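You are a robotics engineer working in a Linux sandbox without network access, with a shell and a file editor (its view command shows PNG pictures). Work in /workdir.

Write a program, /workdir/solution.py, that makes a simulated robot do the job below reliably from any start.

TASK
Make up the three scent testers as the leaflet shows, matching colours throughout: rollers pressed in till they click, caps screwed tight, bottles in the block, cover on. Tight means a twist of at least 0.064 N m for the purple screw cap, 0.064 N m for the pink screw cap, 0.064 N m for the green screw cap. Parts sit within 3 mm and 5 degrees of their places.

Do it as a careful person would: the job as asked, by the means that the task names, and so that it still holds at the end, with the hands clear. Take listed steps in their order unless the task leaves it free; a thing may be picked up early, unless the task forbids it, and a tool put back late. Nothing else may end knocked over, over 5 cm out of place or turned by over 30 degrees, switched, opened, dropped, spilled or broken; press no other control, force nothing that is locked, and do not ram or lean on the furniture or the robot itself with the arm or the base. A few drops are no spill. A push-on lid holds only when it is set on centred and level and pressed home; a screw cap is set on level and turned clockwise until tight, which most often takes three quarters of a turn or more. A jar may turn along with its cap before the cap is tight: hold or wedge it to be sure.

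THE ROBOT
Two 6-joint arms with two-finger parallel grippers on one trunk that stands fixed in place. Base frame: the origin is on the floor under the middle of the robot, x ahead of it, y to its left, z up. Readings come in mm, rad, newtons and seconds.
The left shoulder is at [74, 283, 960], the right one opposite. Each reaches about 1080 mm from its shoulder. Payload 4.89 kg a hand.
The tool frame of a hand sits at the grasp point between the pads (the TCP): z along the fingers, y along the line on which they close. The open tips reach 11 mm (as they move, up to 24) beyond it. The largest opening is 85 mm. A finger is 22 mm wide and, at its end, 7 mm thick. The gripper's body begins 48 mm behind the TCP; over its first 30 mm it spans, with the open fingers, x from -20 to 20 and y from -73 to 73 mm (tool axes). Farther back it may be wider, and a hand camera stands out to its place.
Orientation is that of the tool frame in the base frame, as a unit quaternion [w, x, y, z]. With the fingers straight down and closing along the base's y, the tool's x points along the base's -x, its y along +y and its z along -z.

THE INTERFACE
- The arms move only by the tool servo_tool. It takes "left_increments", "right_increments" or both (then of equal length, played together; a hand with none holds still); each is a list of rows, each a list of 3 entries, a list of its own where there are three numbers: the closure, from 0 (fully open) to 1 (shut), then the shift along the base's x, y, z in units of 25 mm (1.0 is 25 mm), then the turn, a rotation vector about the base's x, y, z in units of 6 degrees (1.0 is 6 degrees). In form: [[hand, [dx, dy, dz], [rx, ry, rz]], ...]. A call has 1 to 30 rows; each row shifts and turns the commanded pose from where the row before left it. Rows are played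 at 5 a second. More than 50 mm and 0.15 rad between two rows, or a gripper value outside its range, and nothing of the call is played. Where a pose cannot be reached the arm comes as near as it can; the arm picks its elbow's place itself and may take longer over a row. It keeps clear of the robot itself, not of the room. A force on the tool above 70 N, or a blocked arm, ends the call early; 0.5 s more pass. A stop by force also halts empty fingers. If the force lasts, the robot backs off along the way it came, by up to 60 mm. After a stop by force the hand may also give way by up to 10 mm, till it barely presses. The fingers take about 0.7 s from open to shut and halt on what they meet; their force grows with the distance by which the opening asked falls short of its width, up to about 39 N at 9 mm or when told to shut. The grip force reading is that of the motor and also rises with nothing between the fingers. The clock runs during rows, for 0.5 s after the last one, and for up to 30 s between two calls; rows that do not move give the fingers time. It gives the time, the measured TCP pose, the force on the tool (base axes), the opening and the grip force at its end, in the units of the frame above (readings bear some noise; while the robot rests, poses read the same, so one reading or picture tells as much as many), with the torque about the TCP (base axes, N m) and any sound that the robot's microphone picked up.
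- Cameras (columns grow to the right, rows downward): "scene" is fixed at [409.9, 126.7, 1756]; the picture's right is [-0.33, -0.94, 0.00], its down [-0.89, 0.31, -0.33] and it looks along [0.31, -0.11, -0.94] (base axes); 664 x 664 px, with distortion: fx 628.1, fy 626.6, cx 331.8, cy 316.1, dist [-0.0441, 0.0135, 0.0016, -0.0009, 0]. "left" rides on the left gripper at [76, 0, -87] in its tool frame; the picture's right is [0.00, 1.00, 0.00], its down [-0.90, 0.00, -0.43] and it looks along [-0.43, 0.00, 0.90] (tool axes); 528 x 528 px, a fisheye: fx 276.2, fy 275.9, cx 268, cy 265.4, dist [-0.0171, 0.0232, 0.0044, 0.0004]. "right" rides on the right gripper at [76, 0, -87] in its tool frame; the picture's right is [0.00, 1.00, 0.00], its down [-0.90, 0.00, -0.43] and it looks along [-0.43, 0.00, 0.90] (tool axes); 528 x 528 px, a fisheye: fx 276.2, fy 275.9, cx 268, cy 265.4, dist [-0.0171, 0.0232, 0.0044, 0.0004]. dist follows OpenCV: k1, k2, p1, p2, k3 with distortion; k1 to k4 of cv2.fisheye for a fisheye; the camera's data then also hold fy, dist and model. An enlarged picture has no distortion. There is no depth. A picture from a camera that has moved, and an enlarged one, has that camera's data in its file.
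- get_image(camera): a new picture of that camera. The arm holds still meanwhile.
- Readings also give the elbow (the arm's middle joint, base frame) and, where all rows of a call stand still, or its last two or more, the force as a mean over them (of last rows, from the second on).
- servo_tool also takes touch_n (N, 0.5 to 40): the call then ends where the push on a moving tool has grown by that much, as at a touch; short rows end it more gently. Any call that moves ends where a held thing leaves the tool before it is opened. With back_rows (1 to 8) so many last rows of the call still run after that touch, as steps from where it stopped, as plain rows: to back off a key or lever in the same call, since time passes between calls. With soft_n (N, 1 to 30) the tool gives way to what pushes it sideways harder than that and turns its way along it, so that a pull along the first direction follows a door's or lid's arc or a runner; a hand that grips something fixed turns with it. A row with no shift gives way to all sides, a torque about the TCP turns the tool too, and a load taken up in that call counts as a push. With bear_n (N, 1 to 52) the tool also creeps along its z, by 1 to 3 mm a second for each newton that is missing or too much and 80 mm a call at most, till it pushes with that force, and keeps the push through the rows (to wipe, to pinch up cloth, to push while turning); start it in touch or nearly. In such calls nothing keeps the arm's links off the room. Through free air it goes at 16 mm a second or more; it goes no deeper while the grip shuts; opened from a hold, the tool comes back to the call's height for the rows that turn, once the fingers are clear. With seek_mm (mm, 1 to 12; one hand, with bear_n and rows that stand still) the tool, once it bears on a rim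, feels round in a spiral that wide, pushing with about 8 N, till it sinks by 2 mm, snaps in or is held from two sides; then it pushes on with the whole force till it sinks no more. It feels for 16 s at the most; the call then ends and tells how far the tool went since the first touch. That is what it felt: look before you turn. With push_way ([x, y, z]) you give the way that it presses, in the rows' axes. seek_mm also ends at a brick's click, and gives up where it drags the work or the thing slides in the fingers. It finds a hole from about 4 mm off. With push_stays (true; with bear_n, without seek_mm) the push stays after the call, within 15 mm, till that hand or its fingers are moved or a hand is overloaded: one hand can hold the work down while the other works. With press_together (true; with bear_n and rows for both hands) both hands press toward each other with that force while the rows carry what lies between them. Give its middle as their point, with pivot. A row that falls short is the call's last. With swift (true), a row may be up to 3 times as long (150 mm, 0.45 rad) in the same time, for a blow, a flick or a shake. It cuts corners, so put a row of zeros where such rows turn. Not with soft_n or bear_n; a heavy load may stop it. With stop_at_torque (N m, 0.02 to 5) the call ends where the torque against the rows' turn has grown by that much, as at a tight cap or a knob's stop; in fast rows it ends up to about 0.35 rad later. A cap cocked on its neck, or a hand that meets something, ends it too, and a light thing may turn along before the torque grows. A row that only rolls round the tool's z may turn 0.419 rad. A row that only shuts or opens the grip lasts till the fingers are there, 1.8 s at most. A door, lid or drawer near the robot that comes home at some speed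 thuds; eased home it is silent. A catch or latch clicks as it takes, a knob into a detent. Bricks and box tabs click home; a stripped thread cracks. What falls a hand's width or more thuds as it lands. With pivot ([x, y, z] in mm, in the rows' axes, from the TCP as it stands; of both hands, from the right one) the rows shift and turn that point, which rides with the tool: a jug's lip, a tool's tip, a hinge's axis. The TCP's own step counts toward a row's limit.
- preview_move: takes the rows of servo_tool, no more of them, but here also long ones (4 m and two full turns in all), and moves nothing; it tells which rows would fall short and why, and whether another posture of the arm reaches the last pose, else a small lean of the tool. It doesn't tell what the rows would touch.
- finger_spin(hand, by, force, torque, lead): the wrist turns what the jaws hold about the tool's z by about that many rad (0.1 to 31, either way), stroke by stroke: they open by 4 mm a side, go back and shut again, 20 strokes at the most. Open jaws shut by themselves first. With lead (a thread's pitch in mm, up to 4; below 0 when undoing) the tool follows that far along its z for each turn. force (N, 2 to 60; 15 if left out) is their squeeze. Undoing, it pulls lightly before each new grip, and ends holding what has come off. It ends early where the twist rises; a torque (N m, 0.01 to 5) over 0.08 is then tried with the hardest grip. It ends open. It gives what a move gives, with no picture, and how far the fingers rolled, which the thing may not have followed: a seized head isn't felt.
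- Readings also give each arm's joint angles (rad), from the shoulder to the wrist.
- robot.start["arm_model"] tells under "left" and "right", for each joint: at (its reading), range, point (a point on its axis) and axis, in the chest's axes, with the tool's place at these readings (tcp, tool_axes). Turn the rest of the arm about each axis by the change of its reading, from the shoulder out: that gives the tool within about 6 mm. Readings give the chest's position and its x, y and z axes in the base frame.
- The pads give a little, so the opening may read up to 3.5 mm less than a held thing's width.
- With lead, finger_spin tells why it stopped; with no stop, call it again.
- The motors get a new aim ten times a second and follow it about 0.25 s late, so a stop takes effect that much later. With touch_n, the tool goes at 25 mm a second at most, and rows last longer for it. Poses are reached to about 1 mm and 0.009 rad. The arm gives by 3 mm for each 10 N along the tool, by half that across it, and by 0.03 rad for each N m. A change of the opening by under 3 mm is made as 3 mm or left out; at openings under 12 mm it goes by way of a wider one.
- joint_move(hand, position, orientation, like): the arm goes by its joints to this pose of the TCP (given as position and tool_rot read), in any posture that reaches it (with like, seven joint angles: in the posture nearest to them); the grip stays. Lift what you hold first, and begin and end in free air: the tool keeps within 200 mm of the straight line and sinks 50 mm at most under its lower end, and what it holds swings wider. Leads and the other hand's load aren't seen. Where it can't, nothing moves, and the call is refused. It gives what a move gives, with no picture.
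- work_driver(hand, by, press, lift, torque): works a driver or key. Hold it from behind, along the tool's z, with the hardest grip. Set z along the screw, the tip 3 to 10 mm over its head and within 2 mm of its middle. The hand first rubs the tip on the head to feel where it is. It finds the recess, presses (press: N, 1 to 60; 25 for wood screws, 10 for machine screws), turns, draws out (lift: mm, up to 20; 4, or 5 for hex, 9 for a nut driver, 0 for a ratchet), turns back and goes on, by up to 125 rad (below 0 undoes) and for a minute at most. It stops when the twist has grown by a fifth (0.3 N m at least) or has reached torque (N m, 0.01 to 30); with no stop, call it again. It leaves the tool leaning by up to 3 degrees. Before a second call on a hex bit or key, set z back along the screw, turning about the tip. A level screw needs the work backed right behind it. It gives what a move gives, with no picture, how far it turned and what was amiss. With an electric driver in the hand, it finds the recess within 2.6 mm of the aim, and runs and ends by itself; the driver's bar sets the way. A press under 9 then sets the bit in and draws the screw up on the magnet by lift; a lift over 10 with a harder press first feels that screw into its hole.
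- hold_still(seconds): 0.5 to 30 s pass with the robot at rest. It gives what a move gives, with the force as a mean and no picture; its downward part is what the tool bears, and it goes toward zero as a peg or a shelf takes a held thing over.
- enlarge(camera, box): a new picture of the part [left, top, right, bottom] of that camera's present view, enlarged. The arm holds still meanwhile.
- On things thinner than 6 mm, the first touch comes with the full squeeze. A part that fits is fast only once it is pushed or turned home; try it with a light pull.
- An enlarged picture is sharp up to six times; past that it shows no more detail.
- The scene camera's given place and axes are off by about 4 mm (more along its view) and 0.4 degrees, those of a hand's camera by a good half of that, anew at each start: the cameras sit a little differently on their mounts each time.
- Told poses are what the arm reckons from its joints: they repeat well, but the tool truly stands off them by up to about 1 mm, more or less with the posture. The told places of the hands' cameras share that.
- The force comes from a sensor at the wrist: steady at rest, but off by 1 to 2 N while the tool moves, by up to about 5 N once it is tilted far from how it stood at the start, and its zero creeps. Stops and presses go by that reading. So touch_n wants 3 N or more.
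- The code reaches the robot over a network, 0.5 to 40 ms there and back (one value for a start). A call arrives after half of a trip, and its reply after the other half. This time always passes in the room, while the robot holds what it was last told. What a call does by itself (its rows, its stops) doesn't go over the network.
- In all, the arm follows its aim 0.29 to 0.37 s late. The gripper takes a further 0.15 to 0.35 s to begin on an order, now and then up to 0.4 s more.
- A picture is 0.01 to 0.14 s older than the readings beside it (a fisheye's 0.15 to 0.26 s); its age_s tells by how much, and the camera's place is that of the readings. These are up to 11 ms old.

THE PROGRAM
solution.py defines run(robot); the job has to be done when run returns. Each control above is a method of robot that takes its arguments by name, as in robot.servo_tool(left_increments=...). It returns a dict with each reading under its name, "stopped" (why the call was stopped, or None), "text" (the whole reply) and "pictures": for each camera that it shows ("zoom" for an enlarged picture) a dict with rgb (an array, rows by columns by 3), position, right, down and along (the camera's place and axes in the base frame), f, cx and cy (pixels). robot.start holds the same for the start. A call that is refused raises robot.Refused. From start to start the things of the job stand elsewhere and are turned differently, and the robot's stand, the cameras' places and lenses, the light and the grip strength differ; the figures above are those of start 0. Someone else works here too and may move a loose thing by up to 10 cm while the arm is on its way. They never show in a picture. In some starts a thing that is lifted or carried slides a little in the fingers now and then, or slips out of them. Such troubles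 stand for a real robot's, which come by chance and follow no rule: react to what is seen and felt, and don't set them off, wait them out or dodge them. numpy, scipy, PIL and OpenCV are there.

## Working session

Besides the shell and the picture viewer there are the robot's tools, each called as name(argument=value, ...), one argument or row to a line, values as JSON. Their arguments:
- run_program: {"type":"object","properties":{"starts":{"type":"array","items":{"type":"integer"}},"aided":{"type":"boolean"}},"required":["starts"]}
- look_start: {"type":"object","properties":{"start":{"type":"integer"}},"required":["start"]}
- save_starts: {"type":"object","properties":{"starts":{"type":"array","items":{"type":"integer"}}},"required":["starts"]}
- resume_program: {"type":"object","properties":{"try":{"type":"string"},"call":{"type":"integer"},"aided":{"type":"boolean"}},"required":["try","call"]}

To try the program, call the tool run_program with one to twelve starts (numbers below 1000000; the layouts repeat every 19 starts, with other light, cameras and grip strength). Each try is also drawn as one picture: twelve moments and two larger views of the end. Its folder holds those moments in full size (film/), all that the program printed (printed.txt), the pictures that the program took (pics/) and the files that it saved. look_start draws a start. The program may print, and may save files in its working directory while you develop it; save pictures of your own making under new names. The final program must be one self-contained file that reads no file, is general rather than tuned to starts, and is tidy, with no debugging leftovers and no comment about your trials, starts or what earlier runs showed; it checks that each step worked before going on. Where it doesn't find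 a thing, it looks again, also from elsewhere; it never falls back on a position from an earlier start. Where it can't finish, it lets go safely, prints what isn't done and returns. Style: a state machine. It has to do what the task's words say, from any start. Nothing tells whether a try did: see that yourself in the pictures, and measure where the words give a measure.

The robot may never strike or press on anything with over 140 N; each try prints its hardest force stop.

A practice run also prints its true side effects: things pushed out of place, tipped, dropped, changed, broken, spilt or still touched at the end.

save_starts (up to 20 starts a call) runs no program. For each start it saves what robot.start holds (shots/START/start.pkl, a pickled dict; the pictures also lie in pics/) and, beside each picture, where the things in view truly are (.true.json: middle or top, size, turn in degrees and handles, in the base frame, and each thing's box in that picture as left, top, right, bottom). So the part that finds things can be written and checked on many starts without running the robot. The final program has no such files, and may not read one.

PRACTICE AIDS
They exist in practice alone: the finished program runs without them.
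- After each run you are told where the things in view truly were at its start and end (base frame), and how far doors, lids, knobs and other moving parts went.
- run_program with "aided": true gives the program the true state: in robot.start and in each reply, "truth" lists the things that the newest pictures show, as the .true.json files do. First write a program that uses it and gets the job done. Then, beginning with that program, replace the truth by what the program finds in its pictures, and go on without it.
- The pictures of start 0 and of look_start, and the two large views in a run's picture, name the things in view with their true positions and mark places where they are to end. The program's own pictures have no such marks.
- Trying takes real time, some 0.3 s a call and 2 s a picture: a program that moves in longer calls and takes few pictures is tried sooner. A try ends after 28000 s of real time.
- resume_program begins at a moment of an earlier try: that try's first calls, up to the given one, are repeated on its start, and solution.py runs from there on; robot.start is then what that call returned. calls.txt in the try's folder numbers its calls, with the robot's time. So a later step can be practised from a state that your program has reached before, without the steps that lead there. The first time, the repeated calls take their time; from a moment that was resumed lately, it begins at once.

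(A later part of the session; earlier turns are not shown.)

View /tmp/a.png

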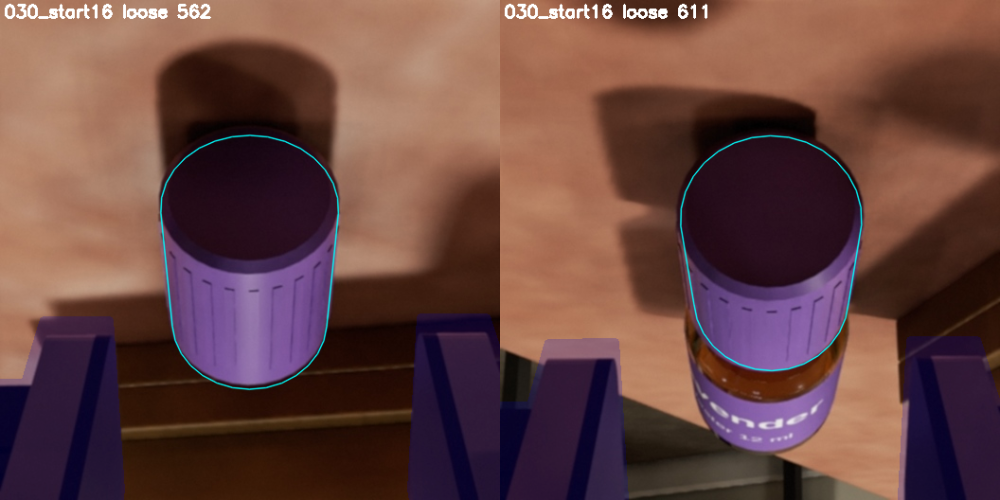

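run_program(
  starts=[19,20,21,22,23,24,25,26,27,28],
  aided=true,
)

```text
start 19: the program ran to its end; ended at 937 s after 515 calls; force stops 0; side effects: none; picture: runs/031_start19/film.png
truly, at the start (base frame, mm): tester block middle [768.0, 46.0, 765.0], turned 59.0 degrees; purple tester bottle middle [671.0, 389.0, 779.0], turned -87.0 degrees; pink tester bottle middle [785.0, 154.0, 779.0], turned -106.0 degrees; green tester bottle middle [658.0, 206.0, 779.0], turned -92.0 degrees; clear cover middle [801.0, 406.0, 789.0], turned 117.0 degrees; purple roller middle [729.0, -212.0, 757.0], turned -8.0 degrees; purple screw cap middle [666.0, -214.0, 761.0], turned 5.0 degrees; pink roller middle [658.0, -169.0, 757.0], turned 93.0 degrees; pink screw cap middle [718.0, -128.0, 761.0], turned 33.0 degrees; green roller middle [693.0, -73.0, 757.0], turned -172.0 degrees; green screw cap middle [717.0, 219.0, 761.0], turned 112.0 degrees; roller rack middle [800.0, -140.0, 756.0], turned -90.0 degrees
truly, at the end (base frame, mm): tester block middle [769.0, 47.0, 765.0], turned 59.0 degrees; purple tester bottle middle [748.0, 11.0, 787.0], turned 149.0 degrees; pink tester bottle middle [769.0, 46.0, 787.0], turned 138.0 degrees; green tester bottle middle [791.0, 83.0, 787.0], turned 121.0 degrees; clear cover middle [770.0, 46.0, 805.0], turned -121.0 degrees; purple roller middle [748.0, 11.0, 820.0], turned 170.0 degrees; purple screw cap middle [748.0, 11.0, 820.0], turned -21.0 degrees; pink roller middle [769.0, 46.0, 820.0], turned 152.0 degrees; pink screw cap middle [769.0, 46.0, 820.0], turned -77.0 degrees; green roller middle [791.0, 83.0, 820.0], turned -42.0 degrees; green screw cap middle [791.0, 83.0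, 820.0], turned 133.0 degrees
Trouble: the cover is not where it was
The three testers are made up.

start 20: the program ran to its end; ended at 929 s after 523 calls; force stops 0; side effects: none; picture: runs/031_start20/film.png
truly, at the start (base frame, mm): tester block middle [824.0, 46.0, 765.0], turned -169.0 degrees; purple tester bottle middle [760.0, 145.0, 779.0], turned -144.0 degrees; pink tester bottle middle [862.0, 382.0, 779.0], turned 124.0 degrees; green tester bottle middle [762.0, -135.0, 779.0], turned -83.0 degrees; clear cover middle [789.0, 268.0, 789.0], turned -109.0 degrees; purple roller middle [803.0, -124.0, 757.0], turned -172.0 degrees; purple screw cap middle [794.0, -344.0, 761.0], turned -146.0 degrees; pink roller middle [878.0, -362.0, 757.0], turned -9.0 degrees; pink screw cap middle [813.0, -287.0, 761.0], turned -70.0 degrees; green roller middle [848.0, -98.0, 757.0], turned 167.0 degrees; green screw cap middle [881.0, -45.0, 761.0], turned 37.0 degrees; roller rack middle [900.0, -190.0, 756.0], turned -90.0 degrees
truly, at the end (base frame, mm): tester block middle [827.0, 44.0, 765.0], turned -170.0 degrees; purple tester bottle middle [868.0, 52.0, 787.0], turned 55.0 degrees; pink tester bottle middle [827.0, 44.0, 787.0], turned -13.0 degrees; green tester bottle middle [786.0, 37.0, 787.0], turned 151.0 degrees; clear cover middle [828.0, 45.0, 805.0], turned -170.0 degrees; purple roller middle [868.0, 52.0, 820.0], turned -14.0 degrees; purple screw cap middle [868.0, 52.0, 820.0], turned -27.0 degrees; pink roller middle [827.0, 44.0, 820.0], turned 156.0 degrees; pink screw cap middle [827.0, 44.0, 820.0], turned -89.0 degrees; green roller middle [786.0, 37.0, 820.0], turned 145.0 degrees; green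 screw cap middle [786.0, 37.0, 820.0], turned -135.0 degrees
The three testers are made up.

start 21: the program ran to its end; ended at 935 s after 528 calls; force stops 0; side effects: none; picture: runs/031_start21/film.png
truly, at the start (base frame, mm): tester block middle [705.0, -81.0, 765.0], turned -74.0 degrees; purple tester bottle middle [855.0, -53.0, 779.0], turned 41.0 degrees; pink tester bottle middle [844.0, -167.0, 779.0], turned 92.0 degrees; green tester bottle middle [767.0, 156.0, 779.0], turned 41.0 degrees; clear cover middle [835.0, 223.0, 789.0], turned -94.0 degrees; purple roller middle [697.0, -345.0, 757.0], turned -171.0 degrees; purple screw cap middle [738.0, -277.0, 761.0], turned -156.0 degrees; pink roller middle [805.0, -5.0, 757.0], turned -6.0 degrees; pink screw cap middle [743.0, -392.0, 761.0], turned 111.0 degrees; green roller middle [799.0, -187.0, 757.0], turned -9.0 degrees; green screw cap middle [855.0, -404.0, 761.0], turned -95.0 degrees; roller rack middle [850.0, -290.0, 756.0], turned -90.0 degrees
truly, at the end (base frame, mm): tester block middle [705.0, -80.0, 765.0], turned -75.0 degrees; purple tester bottle middle [693.0, -39.0, 787.0], turned -88.0 degrees; pink tester bottle middle [705.0, -81.0, 787.0], turned -64.0 degrees; green tester bottle middle [716.0, -120.0, 787.0], turned -96.0 degrees; clear cover middle [706.0, -81.0, 805.0], turned -75.0 degrees; purple roller middle [693.0, -39.0, 820.0], turned 28.0 degrees; purple screw cap middle [693.0, -39.0, 820.0], turned 142.0 degrees; pink roller middle [705.0, -81.0, 820.0], turned 169.0 degrees; pink screw cap middle [705.0, -81.0, 820.0], turned 164.0 degrees; green roller middle [716.0, -120.0, 820.0], turned -176.0 degrees; green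 screw cap middle [716.0, -120.0, 820.0], turned 177.0 degrees
truly, parts that move: spray button slides from 0 (shut) to 4 (open) mm: -0 at the start, -0 to -0 on the way, -0 at the end
Trouble: the green cap is not where it was
The three testers are made up.

start 22: the program ran to its end; ended at 749 s after 497 calls; force stops 0; side effects: none; picture: runs/031_start22/film.png
truly, at the start (base frame, mm): tester block middle [753.0, 74.0, 765.0], turned -99.0 degrees; purple tester bottle middle [781.0, 182.0, 779.0], turned -116.0 degrees; pink tester bottle middle [837.0, 134.0, 779.0], turned -169.0 degrees; green tester bottle middle [699.0, 286.0, 779.0], turned 94.0 degrees; clear cover middle [831.0, 373.0, 789.0], turned 94.0 degrees; purple roller middle [842.0, -22.0, 757.0], turned 169.0 degrees; purple screw cap middle [777.0, -182.0, 761.0], turned 161.0 degrees; pink roller middle [851.0, -249.0, 757.0], turned -153.0 degrees; pink screw cap middle [786.0, -86.0, 761.0], turned 102.0 degrees; green roller middle [703.0, -183.0, 757.0], turned 16.0 degrees; green screw cap middle [768.0, 255.0, 761.0], turned -87.0 degrees; roller rack middle [850.0, -140.0, 756.0], turned -90.0 degrees
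truly, at the end (base frame, mm): tester block middle [712.0, 305.0, 765.0], turned 81.0 degrees; purple tester bottle middle [706.0, 263.0, 787.0], turned 61.0 degrees; pink tester bottle middle [855.0, 171.0, 763.0], turned 154.0 degrees; green tester bottle middle [718.0, 346.0, 787.0], turned -111.0 degrees; clear cover middle [831.0, 373.0, 789.0], turned 94.0 degrees; purple roller middle [842.0, -22.0, 757.0], turned 169.0 degrees; purple screw cap middle [777.0, -182.0, 761.0], turned 161.0 degrees; pink roller middle [851.0, -249.0, 757.0], turned -153.0 degrees; pink screw cap middle [786.0, -86.0, 761.0], turned 102.0 degrees; green roller middle [703.0, -183.0, 757.0], turned 16.0 degrees; green screw cap middle [700.0, 5.0, 762.0], turned 134.0 degrees
truly, parts that move: spray button slides from 0 (shut) to 4 (open) mm: -0 at the start, -0 to -0 on the way, -0 at the end
Trouble: the pink bottle slipped out of the fingers
Trouble: the block is not where it was
Trouble: the green cap is not where it was
Trouble: there is no way to handle the pink bottle
Trouble: there is no way to handle the pink bottle
Trouble: there is no way to handle the pink bottle
Trouble: there is no way to handle the pink bottle
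Not done: cover, purple bottle, pink bottle, green bottle, purple roller, pink roller, green roller, purple cap, pink cap, green cap

start 23: the program ran to its end; ended at 995 s after 555 calls; force stops 0; side effects: none; picture: runs/031_start23/film.png
truly, at the start (base frame, mm): tester block middle [879.0, -42.0, 765.0], turned -101.0 degrees; purple tester bottle middle [712.0, -171.0, 779.0], turned -52.0 degrees; pink tester bottle middle [854.0, 280.0, 779.0], turned -35.0 degrees; green tester bottle middle [810.0, 226.0, 779.0], turned 177.0 degrees; clear cover middle [926.0, 290.0, 789.0], turned -89.0 degrees; purple roller middle [818.0, 78.0, 757.0], turned -160.0 degrees; purple screw cap middle [771.0, -316.0, 761.0], turned -135.0 degrees; pink roller middle [850.0, -278.0, 757.0], turned 79.0 degrees; pink screw cap middle [804.0, -159.0, 761.0], turned -28.0 degrees; green roller middle [884.0, -147.0, 757.0], turned 119.0 degrees; green screw cap middle [797.0, -63.0, 761.0], turned 111.0 degrees; roller rack middle [900.0, -240.0, 756.0], turned -90.0 degrees
truly, at the end (base frame, mm): tester block middle [860.0, -44.0, 765.0], turned -78.0 degrees; purple tester bottle middle [851.0, -3.0, 787.0], turned -176.0 degrees; pink tester bottle middle [859.0, -45.0, 787.0], turned -56.0 degrees; green tester bottle middle [868.0, -85.0, 787.0], turned 109.0 degrees; clear cover middle [860.0, -45.0, 805.0], turned -78.0 degrees; purple roller middle [851.0, -3.0, 820.0], turned -46.0 degrees; purple screw cap middle [851.0, -3.0, 820.0], turned 179.0 degrees; pink roller middle [859.0, -45.0, 820.0], turned 146.0 degrees; pink screw cap middle [859.0, -45.0, 820.0], turned 163.0 degrees; green roller middle [868.0, -85.0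, 820.0], turned 161.0 degrees; green screw cap middle [868.0, -85.0, 820.0], turned -28.0 degrees
The three testers are made up.

start 24: the program ran to its end; ended at 1117 s after 646 calls; force stops 0; side effects: none; picture: runs/031_start24/film.png
truly, at the start (base frame, mm): tester block middle [688.0, -32.0, 765.0], turned -123.0 degrees; purple tester bottle middle [697.0, 225.0, 779.0], turned -170.0 degrees; pink tester bottle middle [647.0, 220.0, 779.0], turned 48.0 degrees; green tester bottle middle [789.0, -81.0, 779.0], turned 39.0 degrees; clear cover middle [830.0, 219.0, 789.0], turned -21.0 degrees; purple roller middle [673.0, -297.0, 757.0], turned 73.0 degrees; purple screw cap middle [670.0, -217.0, 761.0], turned -117.0 degrees; pink roller middle [763.0, -367.0, 757.0], turned -145.0 degrees; pink screw cap middle [713.0, -143.0, 761.0], turned -150.0 degrees; green roller middle [638.0, -388.0, 757.0], turned -41.0 degrees; green screw cap middle [826.0, -379.0, 761.0], turned 47.0 degrees; roller rack middle [800.0, -240.0, 756.0], turned -90.0 degrees; leaflet middle [944.0, -27.0, 870.0], turned -87.0 degrees; record card middle [998.0, 214.0, 751.0], turned -88.0 degrees
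truly, at the end (base frame, mm): tester block middle [688.0, -32.0, 765.0], turned -123.0 degrees; purple tester bottle middle [711.0, 4.0, 787.0], turned 84.0 degrees; pink tester bottle middle [688.0, -32.0, 787.0], turned -104.0 degrees; green tester bottle middle [666.0, -66.0, 787.0], turned -96.0 degrees; clear cover middle [689.0, -32.0, 805.0], turned 57.0 degrees; purple roller middle [711.0, 4.0, 820.0], turned 174.0 degrees; purple screw cap middle [711.0, 4.0, 820.0], turned 119.0 degrees; pink roller middle [688.0, -32.0, 820.0], turned -174.0 degrees; pink screw cap middle [688.0, -32.0, 820.0], turned 102.0 degrees; green roller middle [666.0, -66.0, 820.0], turned 174.0 degrees; green screw cap middle [666.0, -66.0, 820.0], turned -43.0 degrees
Trouble: the pink roller slipped out of the fingers
Trouble: the green cap did not come to stand at its place
The three testers are made up.

start 25: the program ran to its end; ended at 978 s after 574 calls; force stops 0; side effects: none; picture: runs/031_start25/film.png
truly, at the start (base frame, mm): tester block middle [889.0, 61.0, 765.0], turned 93.0 degrees; purple tester bottle middle [803.0, 40.0, 779.0], turned 84.0 degrees; pink tester bottle middle [780.0, 154.0, 779.0], turned -8.0 degrees; green tester bottle middle [748.0, 38.0, 779.0], turned 90.0 degrees; clear cover middle [906.0, 339.0, 789.0], turned -176.0 degrees; purple roller middle [754.0, -36.0, 757.0], turned -82.0 degrees; purple screw cap middle [850.0, -55.0, 761.0], turned -124.0 degrees; pink roller middle [803.0, -18.0, 757.0], turned 176.0 degrees; pink screw cap middle [768.0, -157.0, 761.0], turned 19.0 degrees; green roller middle [807.0, 95.0, 757.0], turned -8.0 degrees; green screw cap middle [791.0, -274.0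, 761.0], turned 133.0 degrees; roller rack middle [900.0, -190.0, 756.0], turned -90.0 degrees
truly, at the end (base frame, mm): tester block middle [851.0, 59.0, 765.0], turned 81.0 degrees; purple tester bottle middle [844.0, 17.0, 787.0], turned -49.0 degrees; pink tester bottle middle [851.0, 59.0, 787.0], turned -166.0 degrees; green tester bottle middle [858.0, 101.0, 787.0], turned -76.0 degrees; clear cover middle [852.0, 60.0, 805.0], turned 81.0 degrees; purple roller middle [844.0, 17.0, 820.0], turned 141.0 degrees; purple screw cap middle [844.0, 17.0, 820.0], turned -29.0 degrees; pink roller middle [851.0, 59.0, 820.0], turned -34.0 degrees; pink screw cap middle [851.0, 59.0, 820.0], turned -39.0 degrees; green screw cap middle [858.0, 101.0, 820.0], turned -54.0 degrees
truly, parts that move: spray button slides from 0 (shut) to 4 (open) mm: -0 at the start, -0 to -0 on the way, -0 at the end
Trouble: there is no room to turn the purple cap
The three testers are made up.

start 26: the program ran to its end; ended at 877 s after 487 calls; force stops 0; side effects: none; picture: runs/031_start26/film.png
truly, at the start (base frame, mm): tester block middle [795.0, -8.0, 765.0], turned -86.0 degrees; purple tester bottle middle [676.0, 299.0, 779.0], turned -71.0 degrees; pink tester bottle middle [712.0, 189.0, 779.0], turned -120.0 degrees; green tester bottle middle [667.0, -80.0, 779.0], turned 56.0 degrees; clear cover middle [768.0, 360.0, 789.0], turned 91.0 degrees; purple roller middle [687.0, -189.0, 757.0], turned -160.0 degrees; purple screw cap middle [680.0, -132.0, 761.0], turned 30.0 degrees; pink roller middle [799.0, 131.0, 757.0], turned 141.0 degrees; pink screw cap middle [677.0, -246.0, 761.0], turned 6.0 degrees; green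 roller middle [733.0, -200.0, 757.0], turned -77.0 degrees; green screw cap middle [720.0, 112.0, 761.0], turned -16.0 degrees; roller rack middle [800.0, -190.0, 756.0], turned -90.0 degrees; leaflet middle [939.0, 13.0, 870.0], turned -88.0 degrees
truly, at the end (base frame, mm): tester block middle [795.0, -8.0, 765.0], turned -87.0 degrees; purple tester bottle middle [793.0, 33.0, 787.0], turned 132.0 degrees; pink tester bottle middle [796.0, -8.0, 787.0], turned 83.0 degrees; green tester bottle middle [797.0, -50.0, 787.0], turned -63.0 degrees; clear cover middle [796.0, -8.0, 805.0], turned -86.0 degrees; purple roller middle [793.0, 33.0, 820.0], turned -33.0 degrees; purple screw cap middle [793.0, 33.0, 820.0], turned 148.0 degrees; pink roller middle [796.0, -8.0, 820.0], turned 135.0 degrees; pink screw cap middle [796.0, -8.0, 820.0], turned 138.0 degrees; green roller middle [797.0, -50.0, 820.0], turned 148.0 degrees; green screw cap middle [797.0, -50.0, 820.0], turned -32.0 degrees
truly, parts that move: spray button slides from 0 (shut) to 4 (open) mm: -0 at the start, -0 to -0 on the way, -0 at the end
The three testers are made up.

start 27: the program ran to its end; ended at 861 s after 509 calls; force stops 0; side effects: none; picture: runs/031_start27/film.png
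truly, at the start (base frame, mm): tester block middle [842.0, 140.0, 765.0], turned 20.0 degrees; purple tester bottle middle [832.0, -12.0, 779.0], turned -161.0 degrees; pink tester bottle middle [784.0, 283.0, 779.0], turned 134.0 degrees; green tester bottle middle [719.0, 175.0, 779.0], turned 69.0 degrees; clear cover middle [832.0, 469.0, 789.0], turned 13.0 degrees; purple roller middle [740.0, -165.0, 757.0], turned 38.0 degrees; purple screw cap middle [733.0, 43.0, 761.0], turned 66.0 degrees; pink roller middle [851.0, 301.0, 757.0], turned -150.0 degrees; pink screw cap middle [831.0, -129.0, 761.0], turned 35.0 degrees; green roller middle [821.0, -74.0, 757.0], turned 103.0 degrees; green screw cap middle [789.0, 231.0, 761.0], turned 72.0 degrees
truly, at the end (base frame, mm): tester block middle [843.0, 139.0, 765.0], turned 20.0 degrees; purple tester bottle middle [803.0, 124.0, 787.0], turned 67.0 degrees; pink tester bottle middle [842.0, 138.0, 787.0], turned -5.0 degrees; green tester bottle middle [882.0, 153.0, 787.0], turned -48.0 degrees; clear cover middle [843.0, 139.0, 805.0], turned 20.0 degrees; purple roller middle [803.0, 124.0, 820.0], turned 145.0 degrees; purple screw cap middle [803.0, 124.0, 820.0], turned -163.0 degrees; pink roller middle [842.0, 138.0, 820.0], turned -53.0 degrees; pink screw cap middle [842.0, 138.0, 820.0], turned 82.0 degrees; green roller middle [882.0, 153.0, 820.0], turned -33.0 degrees; green screw cap middle [882.0, 153.0, 820.0], turned 148.0 degrees
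truly, parts that move: spray button slides from 0 (shut) to 4 (open) mm: -0 at the start, -0 to -0 on the way, -0 at the end
Trouble: the pink cap is not where it was
The three testers are made up.

start 28: the program ran to its end; ended at 845 s after 488 calls; force stops 0; side effects: none; picture: runs/031_start28/film.png
truly, at the start (base frame, mm): tester block middle [825.0, 130.0, 765.0], turned 99.0 degrees; purple tester bottle middle [748.0, -22.0, 779.0], turned -177.0 degrees; pink tester bottle middle [794.0, -2.0, 779.0], turned 65.0 degrees; green tester bottle middle [858.0, -51.0, 779.0], turned -45.0 degrees; clear cover middle [771.0, 272.0, 789.0], turned 20.0 degrees; purple roller middle [747.0, -89.0, 757.0], turned -44.0 degrees; purple screw cap middle [727.0, -299.0, 761.0], turned -111.0 degrees; pink roller middle [705.0, -404.0, 757.0], turned -47.0 degrees; pink screw cap middle [799.0, -68.0, 761.0], turned 27.0 degrees; green roller middle [679.0, -231.0, 757.0], turned -95.0 degrees; green screw cap middle [712.0, 51.0, 761.0], turned 47.0 degrees; roller rack middle [850.0, -240.0, 756.0], turned -90.0 degrees; leaflet middle [1001.0, -19.0, 870.0], turned -88.0 degrees
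truly, at the end (base frame, mm): tester block middle [825.0, 129.0, 765.0], turned 98.0 degrees; purple tester bottle middle [831.0, 88.0, 787.0], turned 56.0 degrees; pink tester bottle middle [825.0, 129.0, 787.0], turned -84.0 degrees; green tester bottle middle [819.0, 171.0, 787.0], turned 77.0 degrees; clear cover middle [825.0, 129.0, 805.0], turned -82.0 degrees; purple roller middle [831.0, 88.0, 820.0], turned 164.0 degrees; purple screw cap middle [831.0, 88.0, 820.0], turned -15.0 degrees; pink roller middle [825.0, 129.0, 820.0], turned 148.0 degrees; pink screw cap middle [825.0, 129.0, 820.0], turned -36.0 degrees; green roller middle [819.0, 171.0, 820.0], turned 159.0 degrees; green screw cap middle [819.0, 171.0, 820.0], turned 123.0 degrees
truly, parts that move: spray button slides from 0 (shut) to 4 (open) mm: -0 at the start, -0 to -0 on the way, -0 at the end
The three testers are made up.
```

```bash
cd /workdir && cut -c1-210 runs/031_start22/log.txt | head -150
```

```text
  22 #12 survey 640.0 [895.  57. 750.]
  31 #19 calibrated [(array([ 2.8, -1.5, -0.1]), array([-0.1, -0.1,  0.2])), (array([-1.9,  2.3, -1.9]), array([-0.1, -0.3,  0.1]))]
  49 #39 searched; missing []
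  49 #39 FETCH purple bottle left 0  26 
  64 #43   hover purple bottle err [-0.8  0.5  0. ] 0 tilt 0 {'gl': 0.24, 'pu': 0.55} 
  71 #48   grasp 16.1 [-0.8  0.1 -0.1]
  72 #50   lifted err [ 0.1 -0.2 -0.1] 0 tilt 0 tool [ 0.1  0.2 -0.1] w 16.1 F [ 0.  -0.2 -0.9]
  75 #52   block [752.6  74.5] -99.1 z -0.3 err [-0.4  0.5 -0.3] -0 1.00
  78 #54   held err [-0.1 -0.5  0.3] 0 tilt 0 tool [0.  0.5 0.3] w 16.1 F [ 0.1  0.1 -0.3]
  83 #57    !! ['touch'] [759.1, 115.9, 828.4] [-0.3, 0.0, 1.1]
  83 #57   lowered [ 0.6 -0.3  0.5] F [-0.3  0.   1.1]
  87 #60 FETCH green bottle left 0  26 
  92 #63   hover green bottle err [-0.1 -0.3  0. ] 0 tilt 0 {'gl': 0.32, 'gr': 0.64} 
  99 #68   grasp 16.4 [-0.  -0.1 -0.6]
 100 #70   lifted err [ 0.   0.3 -0.5] 0 tilt 0 tool [ 0.  -0.3 -0.5] w 16.4 F [ 0.1 -0.2 -0.3]
 104 #72   block [752.9  74.5] -99.1 z -0.6 err [-0.1  0.5 -0.6] -0 1.00
 107 #74   held err [-0.5  0.6 -0.2] 0 tilt 0 tool [-0.7 -0.4 -0.2] w 16.4 F [-0.1  0.  -0.5]
 112 #77    !! ['touch'] [746.4, 33.4, 827.5] [0.1, -0.1, 0.9]
 112 #77   lowered [0.  0.4 0.4] F [ 0.1 -0.1  0.9]
 116 #80 FETCH pink bottle left 0  26 
 122 #83   hover pink bottle err [0.  0.3 0. ] 0 tilt 0 {'gl': 0.28, 'pi': 0.89} 
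 128 #88   grasp 16.4 [ 0.3 -0.2 -0.3]
 130 #89    !! ['stopped in row 3 (left hand): the held thing left the tool; the commanded pose is now the measured one'] [837.0, 134.0, 852.8] [0.0, 0.0, -0.7]
 130 #89 Trouble: the pink bottle slipped out of the fingers
 136 #92    ** truth moved pink tester bottle [837.0, 134.0, 779.0] -> [855.0, 171.0, 763.0] 154.0 90
 149 #106 searched; missing []
 149 #106        pink bottle err [ 0.2  0.1 -0.5] -90 tilt 90
 149 #106        purple cap err [-1.5  0.6  0.5] -180 tilt 90
 149 #106 FETCH block left 12  23 to rest [732.3  75.1 750. ]
 164 #110   block [753.1  74.5] -99.1 z -0.3 err [ 0.1  0.5 -0.3] -0 0.94
 173 #116   grasp 46.0 [ 0.1 -0.1 -0.3]
 174 #118   lifted err [ 0.2 -0.3  0. ] -0 tilt 0 tool [ 0.3 -0.3  0.1] w 46.0 F [-0.2 -0.2 -2.2]
 176 #120   held err [-0.   0.  -0.5] 0 tilt 0 tool [ 0.1  0.  -0.5] w 46.0 F [-0.1  0.1 -1.7]
 181 #124    !! ['touch'] [732.4, 72.8, 793.0] [-1.1, 0.0, 0.9]
 181 #124   lowered [ 0.4 -0.  -0.2] F [-1.1  0.   0.9]
 184 #127 FETCH block right 12  24 to rest [712.3  75.1 750. ]
 198 #131   block [732.1  74.9] -99.3 z -0.1 err [-0.9 -0.1 -0.1] -0 0.99
 207 #137   grasp 46.0 [-0.3  0.1  0.1]
 208 #139   lifted err [-0.4  0.4 -0.3] -0 tilt 0 tool [ 0.4 -0.4 -0.2] w 46.0 F [ 0.4 -0.1 -2.2]
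 210 #141   held err [-0.9  0.3 -0.2] 0 tilt 1 tool [ 0.1 -0.9 -0.1] w 46.0 F [ 0.4 -0.1 -1.4]
 214 #144    !! ['touch'] [712.5, 77.4, 793.7] [0.0, -0.9, 1.0]
 214 #144   lowered [-0.2  0.1  0.2] F [ 0.  -0.9  1. ]
 218 #147 FETCH block right 12  24 to rest [698.2  89.2 750. ]
 223 #150   block [711.7  74.9] -98.8 z -0.1 err [-0.3 -0.1 -0.1] 0 0.98
 232 #156   grasp 46.0 [-0.2 -0.6 -0.2]
 234 #158   lifted err [-0.3 -0.4 -0.1] 0 tilt 0 tool [-0.4 -0.2 -0.2] w 46.0 F [ 0.2  0.3 -2.1]
 235 #160   held err [-0.  -0.8 -0.1] 0 tilt 0 tool [-0.8  0.1 -0.3] w 46.0 F [ 0.2 -0.2 -1.3]
 239 #163    !! ['touch'] [698.0, 90.6, 793.2] [0.4, 0.7, 0.7]
 239 #163   lowered [-0.5 -0.2 -0.1] F [0.4 0.7 0.7]
 243 #166 FETCH block right 12  24 to rest [698.2 109.2 750. ]
 248 #169   block [697.9  88.9] -98.9 z -0.1 err [-0.1 -0.1 -0.1] 0 0.98
 258 #175   grasp 46.0 [-0.3 -0.2 -0.2]
 259 #177   lifted err [-0.4 -0.1 -0. ] 0 tilt 0 tool [-0.2 -0.4 -0.1] w 46.0 F [-0.1  0.4 -1.8]
 261 #179   held err [-0.2 -0.7  0. ] -0 tilt 0 tool [-0.7 -0.1 -0.1] w 46.0 F [-0.1 -0.1 -1.3]
 264 #182    !! ['touch'] [698.8, 111.5, 793.3] [0.5, 0.6, -1.3]
 264 #182   lowered [0.3 0.3 0. ] F [ 0.5  0.6 -1.3]
 268 #185 FETCH block right 12  24 to rest [698.2 129.2 750. ]
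 274 #188   block [698.5 109.5] -98.9 z -0.1 err [-0.5 -0.5 -0.1] 0 0.99
 283 #194   grasp 46.0 [ 0.4 -0.7  0.1]
 285 #196   lifted err [-0.8  0.3 -0.3] -0 tilt 0 tool [ 0.2 -0.8 -0.2] w 46.0 F [-0.3  0.5 -1.7]
 286 #198   held err [-0.2 -0.2  0.1] -0 tilt 0 tool [-0.3 -0.1  0.1] w 46.0 F [-0.1  0.3 -1.5]
 290 #201    !! ['touch'] [698.7, 130.4, 793.6] [-0.1, 0.6, -0.1]
 290 #201   lowered [ 0.2 -0.4  0. ] F [-0.1  0.6 -0.1]
 294 #204 FETCH block left 12  23 to rest [698.2 149.2 750. ]
 308 #208   block [698.8 129.1] -99.3 z -0.3 err [-0.2  0.1 -0.3] -0 0.91
 317 #214   grasp 46.0 [-0.1 -0.1 -0.2]
 319 #216   lifted err [ 0.3  0.2 -0.5] -0 tilt 0 tool [-0.1 -0.3 -0.6] w 46.0 F [-0.1 -0.1 -1.9]
 320 #218   held err [-0.2  0.3 -0. ] -0 tilt 1 tool [-0.3  0.3 -0.1] w 46.0 F [-0.3 -0.2 -1.6]
 324 #221    !! ['touch'] [697.9, 147.7, 792.8] [-0.3, 0.0, -1.7]
 324 #221   lowered [ 0.   0.8 -0.5] F [-0.3  0.  -1.7]
 328 #224 FETCH block left 12  23 to rest [698.2 169.2 750. ]
 334 #227   block [698.2 149.4] -98.7 z -0.5 err [ 0.2  0.4 -0.5] -1 0.91
 343 #233   grasp 46.0 [-0.2 -1.   0.5]
 344 #235   lifted err [-0.1  0.4 -1. ] -1 tilt 0 tool [-0.2  0.2 -1. ] w 46.0 F [-0.3 -0.2 -2. ]
 346 #237   held err [ 0.5  0.9 -0.4] -1 tilt 1 tool [-0.9 -0.3 -0.6] w 46.0 F [-0.4 -0.3 -1.8]
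 350 #240    !! ['touch'] [697.1, 166.3, 793.5] [-0.5, 0.3, -1.0]
 350 #240   lowered [-0.6  0.3 -0.5] F [-0.5  0.3 -1. ]
 354 #243 FETCH block left 12  23 to rest [698.2 189.2 750. ]
 360 #246   block [697.7 169.3] -98.9 z -0.3 err [-0.3  0.3 -0.3] 0 0.93
 369 #252   grasp 46.0 [-0.6  0.6  0.6]
 370 #254   lifted err [ 0.3  0.2 -0.6] 0 tilt 0 tool [-0.1 -0.3 -0.7] w 46.0 F [-0.2  0.2 -2.1]
 378 #257   held err [-0.   0.3 -0.2] 0 tilt 0 tool [ 0.3 -0.1 -0.1] w 46.0 F [-0.2  0.3 -2.3]
 382 #260    !! ['touch'] [698.4, 191.3, 793.6] [-0.6, 0.9, 0.4]
 382 #260   lowered [-0.1  0.4 -0.5] F [-0.6  0.9  0.4]
 387 #263 FETCH green cap right 116 endwise 26 to rest [775.5  70.  761.5]
 400 #267   hover green cap err [-0.8 -0.   0.5] -0 tilt 90 {'gr': 0.95} None
 407 #272   grasp 30.7 [0.3 0.6 0.3]
 408 #274   lifted err [-0.9 -0.7 -0.3] 84 tilt 90 tool [ 1.  -0.7  0.1] w 30.7 F [ 0.1  0.7 -0.3]
 419 #277   held err [-0.3  0.3  0.3] 60 tilt 90 tool [-0.4  0.3  0.2] w 30.7 F [ 0.  -0.3  0.3]
 422 #280    !! ['touch'] [759.7, 62.9, 777.4] [0.4, 0.5, 1.4]
 422 #280   lowered [-0.3 -0.1  0.4] F [0.4 0.5 1.4]
 426 #283 FETCH block left 12  23 to rest [698.2 209.2 750. ]
 440 #287   block [698.2 189.2] -99.0 z -0.0 err [ 0.2 -0.8 -0. ] 0 -1.00
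 440 #287 Trouble: the block is not where it was
 462 #304 searched; missing []
 462 #304        pink bottle err [ 0.2  0.4 -0.5] -91 tilt 90
 462 #304        purple cap err [-1.5  0.7  0.5] 180 tilt 90
 462 #304        pink cap err [-1.2  4.3  4.5] 0 tilt 90
 462 #304        green cap err [-0.3  0.4 -0.5] 88 tilt 90
 462 #304 FETCH block right 12  21 to rest [712.  204.6 749.9]
 476 #308   block [697.4 189.4] 80.9 z 0.0 err [-0.6 -0.6  0. ] -0 1.00
 485 #314   grasp 46.0 [ 0.2 -0.   0.2]
 486 #316   lifted err [-1.1 -0.7 -0.4] 0 tilt 0 tool [ 0.9  1.  -0.2] w 46.0 F [ 0.1  0.5 -2.6]
 488 #318   held err [-0.6  0.1 -0.3] -0 tilt 1 tool [ 0.   0.6 -0.3] w 46.0 F [ 0.7 -0.4 -1.7]
 492 #321    !! ['touch'] [711.5, 202.6, 793.6] [0.1, -0.6, -0.1]
 492 #321   lowered [-0.2  0.2  0. ] F [ 0.1 -0.6 -0.1]
 496 #324 FETCH block right 12  21 to rest [712.  224.6 749.9]
 501 #327   block [711.8 205.6] 80.7 z -0.1 err [-0.2  0.6 -0.1] -0 1.00
 510 #333   grasp 46.0 [ 0.1 -1.  -0.1]
 512 #335   lifted err [-0.1  0.6 -0.4] -0 tilt 0 tool [-0.5  0.2 -0.5] w 46.0 F [ 0.2 -0.1 -2.9]
 514 #337   held err [-0.4  0.6 -0.1] -0 tilt 0 tool [-0.5  0.5 -0.2] w 46.0 F [ 0.4 -0.2 -2.4]
 518 #340    !! ['touch'] [711.7, 221.8, 793.4] [0.6, -0.2, -0.9]
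 518 #340   lowered [0.2 0.3 0.1] F [ 0.6 -0.2 -0.9]
 522 #343 FETCH block right 12  20 to rest [712.  244.6 749.9]
 528 #346   block [712.  224.7] 80.7 z -0.2 err [-1.  -0.3 -0.2] -0 0.99
 537 #352   grasp 46.0 [-0.  -0.4  0.2]
 538 #354   lifted err [-1.  -0.4 -0.7] -1 tilt 0 tool [ 0.7  0.9 -0.6] w 46.0 F [ 0.2  0.1 -2.5]
 540 #356   held err [-0.9 -0.1 -0.5] -0 tilt 0 tool [ 0.3  0.9 -0.5] w 46.0 F [ 0.5  0.1 -2. ]
 545 #360    !! ['touch'] [711.7, 242.4, 793.4] [-0.1, 0.0, -1.6]
 545 #360   lowered [ 0.1  0.4 -0.2] F [-0.1  0.  -1.6]
 550 #363 FETCH block left 22  20 to rest [712.  264.6 749.9]
 563 #367   block [712.6 244.5] 80.9 z -0.0 err [-0.4 -0.5 -0. ] -0 0.96
 572 #373   grasp 46.0 [ 0.3 -0.1  0.4]
 573 #375   lifted err [-0.1 -0.7 -0.1] -0 tilt 0 tool [-0.6 -0.  -0.4] w 46.0 F [ 0.1  0.2 -3.1]
 575 #377   held err [ 0.4 -0.8 -0.5] -0 tilt 0 tool [-0.5  0.5 -0.8] w 46.0 F [-0.1 -0.2 -3.3]
 579 #380    !! ['touch'] [712.1, 269.0, 794.5] [0.6, -0.2, -1.1]
 579 #380   lowered [-0.5  0.5 -0. ] F [ 0.6 -0.2 -1.1]
 583 #383 FETCH block left 22  21 to rest [712.  284.6 749.9]
 588 #386   block [711.7 264.8] 81.2 z 0.0 err [ 0.7 -0.2  0. ] 0 0.96
 598 #392   grasp 46.0 [ 0.   0.3 -0. ]
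 599 #394   lifted err [-0.3 -0.3  0.1] 0 tilt 0 tool [-0.3 -0.2 -0. ] w 46.0 F [ 0.1  0.5 -3.5]
 601 #396   held err [-0.1 -0.3 -0.6] 0 tilt 0 tool [-0.1 -0.1 -0.6] w 46.0 F [ 0.   0.3 -3. ]
 604 #399    !! ['touch'] [713.1, 288.6, 794.0] [-0.2, 0.2, 0.5]
 604 #399   lowered [ 0.4 -0.3 -0.1] F [-0.2  0.2  0.5]
 609 #402 FETCH block left 22  21 to rest [712.  304.6 749.9]
 614 #405   block [712.3 284.5] 80.8 z -0.1 err [ 0.3 -0.5 -0.1] -0 0.97
 623 #411   grasp 46.0 [ 0.5 -0.3 -0.1]
 624 #413   lifted err [0.1 0.5 0.4] -1 tilt 0 tool [0.3 0.  0.5] w 46.0 F [-0.1  0.4 -3.1]
 626 #415   held err [-0.2  0.3 -0.5] -0 tilt 0 tool [ 0.5 -0.2 -0.4] w 46.0 F [ 0.1  0.2 -2.6]
 630 #418    !! ['touch'] [713.0, 308.7, 794.2] [0.7, 0.6, -1.6]
 630 #418   lowered [0.4 0.3 0.2] F [ 0.7  0.6 -1.6]
 634 #421 FETCH green cap left 72  26 to rest [730.2  69.1 761.5]
 643 #424    ** truth moved green screw cap [760.0, 69.0, 762.0] -> [700.0, 5.0, 762.0] 134.0 90
 643 #424   hover green cap err [59.7 64.4 -0.5] -135 tilt 90 {'gr': -1.0} (1, np.float32(0.01402092))
 643 #424 Trouble: the green cap is not where it was
 663 #442 searched; missing []
 663 #442        pink bottle err [ 0.3 -0.2 -0.5] -91 tilt 90
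 663 #442        purple cap err [-1.3  0.4  0.5] -180 tilt 90
 663 #442        green cap err [-0.4  0.6 -0.5] -91 tilt 90
 663 #442 Trouble: there is no way to handle the pink bottle
```

View /workdir/runs/031_start22/film.png

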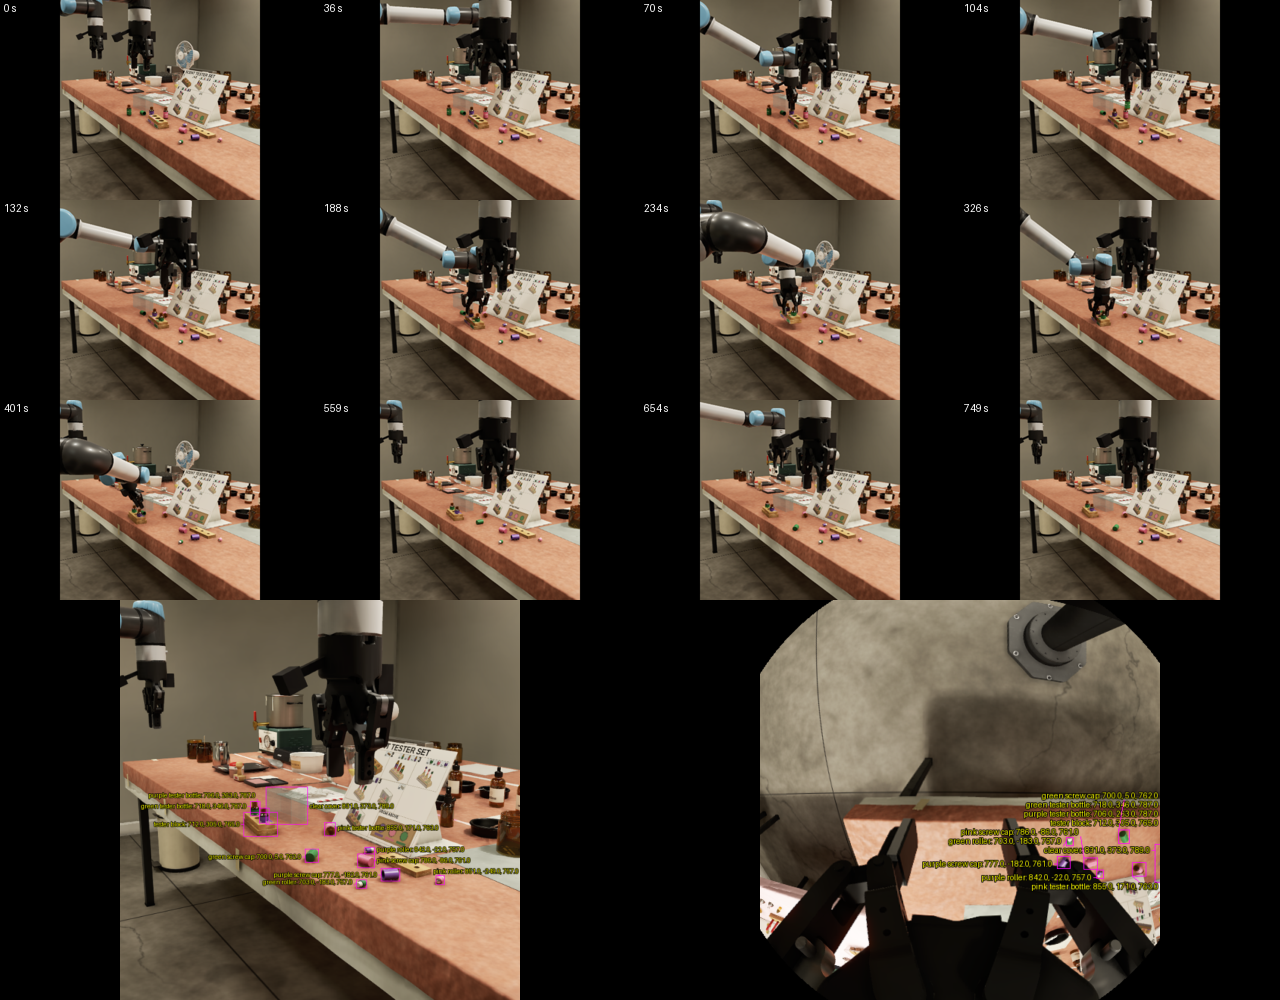

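```bash
cd /workdir && cat dev/m1.py; cat dev/m2.py; cat dev/inject.py
```

```text
"""whole job with a kinematic mock robot and perfect vision"""
import sys,time,pickle; sys.path.insert(0,'/workdir/dev')
exec(''.join(open('/workdir/src/'+f).read() for f in('a_geometry.py','b_hand.py','c_vision.py','d_arm.py','e_planning.py','f_job.py')))
np.set_printoptions(precision=0,suppress=True,linewidth=200)
NAMES={'bottle':'%s tester bottle','cap':'%s screw cap','roller':'%s roller','block':'tester block','cover':'clear cover','rack':'roller rack'}
TRUTH=pickle.load(open('/workdir/dev/truth.pkl','rb'))
def true_pose(th,t):
    if th.kind in('roller','cap'): return lying_pose(th.kind,t['centre'],t['yaw']*DEG+np.pi*(th.kind=='cap'))
    return upright(t['centre'],t['yaw']*DEG)
class R:
    class Refused(Exception): pass
    start={h+k:v for h,sg in SIDES.items() for k,v in(('_position',[580,300*sg,1030]),('_tool_rot',[0,0,1,0]),('_grip_width',85),('_force',[0,0,0]),('_ft_torque',[0,0,0]))}
class G: rows=0; log=[]; s=0; rng=None
def play(a,steps,**k):
    for sh,an in steps: a.pose=Pose(a.pose.p+sh,turn(an)@a.pose.R)
    G.rows+=len(steps)
    if 'bear_n' in k:
        a.sounds.append('snap'); a.pose=a.pose.moved(-2.4*UP)
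Arm.play=play
def open_to(a,w):
    a.closure=1-w/OPEN
    if not(w==0 and a.load): a.width=w
Arm.open_to=open_to
def approach(a,g): a.pose=g; return True
Arm.approach=approach; Arm.look=lambda *a:None; Arm.view=lambda *a:None
trace_cover=lambda v,p,s:p; trace_block=lambda v,b:True
Job.look=lambda *a:None; Job.sight_loose=lambda *a:None; Job.twist=lambda *a:True
def grasp(j,a,goal,grip,t): a.pose=goal; a.grip=grip; a.width=grip.width; a.closure=1
def lower(j,a,goal,d): a.pose=goal
Job.grasp=grasp; Job.lower=lower
def survey(j):
    T=TRUTH[G.s%19]; w=j.world
    for th in w.things: th.put(true_pose(th,T[NAMES[th.kind]%th.colour if th.colour else NAMES[th.kind]]))
    L=upright(T['leaflet']['centre'],(T['leaflet']['yaw']+90)*DEG); w.set_limits(T['roller rack']['centre'][0]-(230 if G.s%19<2 else 207)+G.rng.uniform(-3,3),L.moved(-89*L.R[:,0]))
    for th in w.things: th.put(th.pose.moved(G.rng.normal(0,1,3)*[1,1,0]))
    if G.s>=38:
        for th in G.rng.choice(w.things,2):
            for k in range(50):
                P=Pose(th.pose.p+G.rng.uniform(30,100)*heading(G.rng.uniform(0,7)),turn(UP*G.rng.uniform(-.5,.5))@th.pose.R)
                if w.is_free(th,P,6): th.put(P); G.log.append('moved '+str(th)); break
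    return j.choose
Job.survey=survey
def scan(j,a,tumbled):
    j.n=getattr(j,'n',0)+1
    if j.n%4==0: j.missing.clear()
Job.scan=scan
_adopt=Job.adopt
def adopt(j,plans,t):
    r=_adopt(j,plans,t); p=j.plan; th=p.thing
    G.log.append('%s%s%s:%s%d(%.0f)'%('' if p.seat.base else 'RELAY-',(th.colour or '')[:2],th.kind[0].upper() if th.colour else th.kind,p.arm.name[0]+'e'*p.grip.endwise,p.grip.lean,p.score)); return r
Job.adopt=adopt
SETBACKS=4
def print(*a): G.log.append('<<'+' '.join(map(str,a))+'>>')
import builtins
if __name__=='__main__':
  for s in eval(sys.argv[1]):
    G.s,G.rows,G.log,G.rng=s,0,[],np.random.default_rng(s); t0=time.time(); run(R)
    odd=[l for l in G.log[:-1] if l.startswith(('<<','RELAY','moved'))] if len(sys.argv)<3 else G.log[:-1]
    builtins.print(s,'%.0fs'%(time.time()-t0),G.rows,' '.join(odd),'' if 'made up' in G.log[-1] else G.log[-1],flush=True)
"""dead ends: a roller/cap/bottle dropped at a random place while the testers stand in the block"""
import sys; sys.path.insert(0,'/workdir/dev')
exec(open('/workdir/dev/m1.py').read().split("if __name__")[0])
def case(s):
    G.s,G.log,G.rng=s%19,[],np.random.default_rng(s); j=Job(R); survey(j); w=j.world; j.missing.clear(); rng=G.rng
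    for a in j.arms: a.pose=a.home
    for k in range(3):
        st=j.arrange()
        if j.order: break
        st(); j.deliver()
    kind=rng.choice(['roller','roller','cap','cap','bottle']); col=rng.choice(COLOURS); th=next(t for t in w.things if t.kind==kind and t.colour==col)
    for t in w.things:
        if t.colour and t is not th and (t.kind=='bottle' or (t.kind=='roller' and kind=='cap')): t.put(seat_pose(w.seat(t)),w.seat(t).base); j.fast.add(t)
    home=th.pose.p
    while True:
        c=(w.block.pose.p if rng.random()<.5 else home)+rng.normal(0,55,3)*[1,1,0]
        P=lying_pose(kind,c,rng.uniform(0,7))
        if kind=='cap' and rng.random()<.3: P=upright(c) if rng.random()<.5 else Pose([c[0],c[1],781],turn([np.pi,0,0]))
        b=np.column_stack([P.at(th.shape.bulk[:,:3]),th.shape.bulk[:,3]]); o=np.vstack([t.balls() for t in w.things if t is not th])
        L=w.leaflet.local(b[:,:3]); inside=any(np.all(abs(t.pose.local(c)[:2])<np.array(t.shape.size[:2])/2) for t in (w.block,w.cover,w.rack))
        if not inside and (cdist(b[:,:3],o[:,:3])-b[:,3:]-o[:,3]).min()>0 and c[0]>w.edge+5 and (L[:,0]+b[:,3]<np.where(abs(L[:,1])<175,0,60)).all(): break
    th.put(P); j.order=[th]; n=0
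    try:
        while th.base is None or th.base in j.arms:
            j.next_part()(); j.deliver(); n+=1
            if n>5: raise Trouble('loop')
        res='ok'
    except Trouble as e: res='FAIL '+str(e)[:22]
    near=min((t for t in w.things if t is not th),key=lambda t:cdist(b[:,:3],t.balls()[:,:3]).min())
    return res,'%d %s %s at %s yaw %.0f up %.0f leaflet %s near %s %.0f'%(s,res,th,P.p[:2],bearing(P.R[:,2])/DEG,P.R[2,2],w.leaflet.local(c)[:2],near,(cdist(b[:,:3],near.balls()[:,:3])-b[:,3:]-near.balls()[:,3]).min()),' '.join(G.log)
bad=[]; S=eval(sys.argv[1])
for s in S:
    r,txt,log=case(s)
    if r!='ok': bad.append(s)
    if r!='ok' or len(sys.argv)>2: builtins.print(txt,log,flush=True)
builtins.print(len(bad),'of',len(S),bad)

# ---- fault injection: (kind, is tester, n-th such delivery): (tilt about tool y in deg, height of foot)
SETBACKS=12
INJECT={('bottle',True,1):(55,10),('cap',False,2):(None,90),('roller',False,1):(None,110),('cap',False,4):(None,70)}
COUNT=Counter()
_deliver=Job.deliver
def deliver(job):
    arm=job.holder; t=arm.load; key=(t.kind,t.grips is GRIPS['tester']); COUNT[key]+=1
    what=INJECT.get((*key,COUNT[key]))
    if not what: return _deliver(job)
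    tilt,h=what; print('INJECT',t,what)
    if tilt:
        for rest in job.world.rests(t,[job.world.edge+140,200*arm.side,0]):
            if job.world.is_free(t,upright(rest.p),45): break
        job.move(arm,Pose([*rest.p[:2],arm.pose.p[2]],tool(np.pi)))
        Rm=turn([0,-tilt*DEG,0]); foot=t.pose.p
        arm.follow([Pose(foot+Rm@(arm.pose.p-foot)+UP*(BENCH+h+10-foot[2]),Rm@arm.pose.R)])
    else: arm.follow([arm.pose.moved(UP*(h-32))])
    t.put(None); arm.open_to(50); arm.open_to(50); arm.follow([arm.pose.moved(UP*40)])
    raise Trouble('injected drop')
Job.deliver=deliver
```

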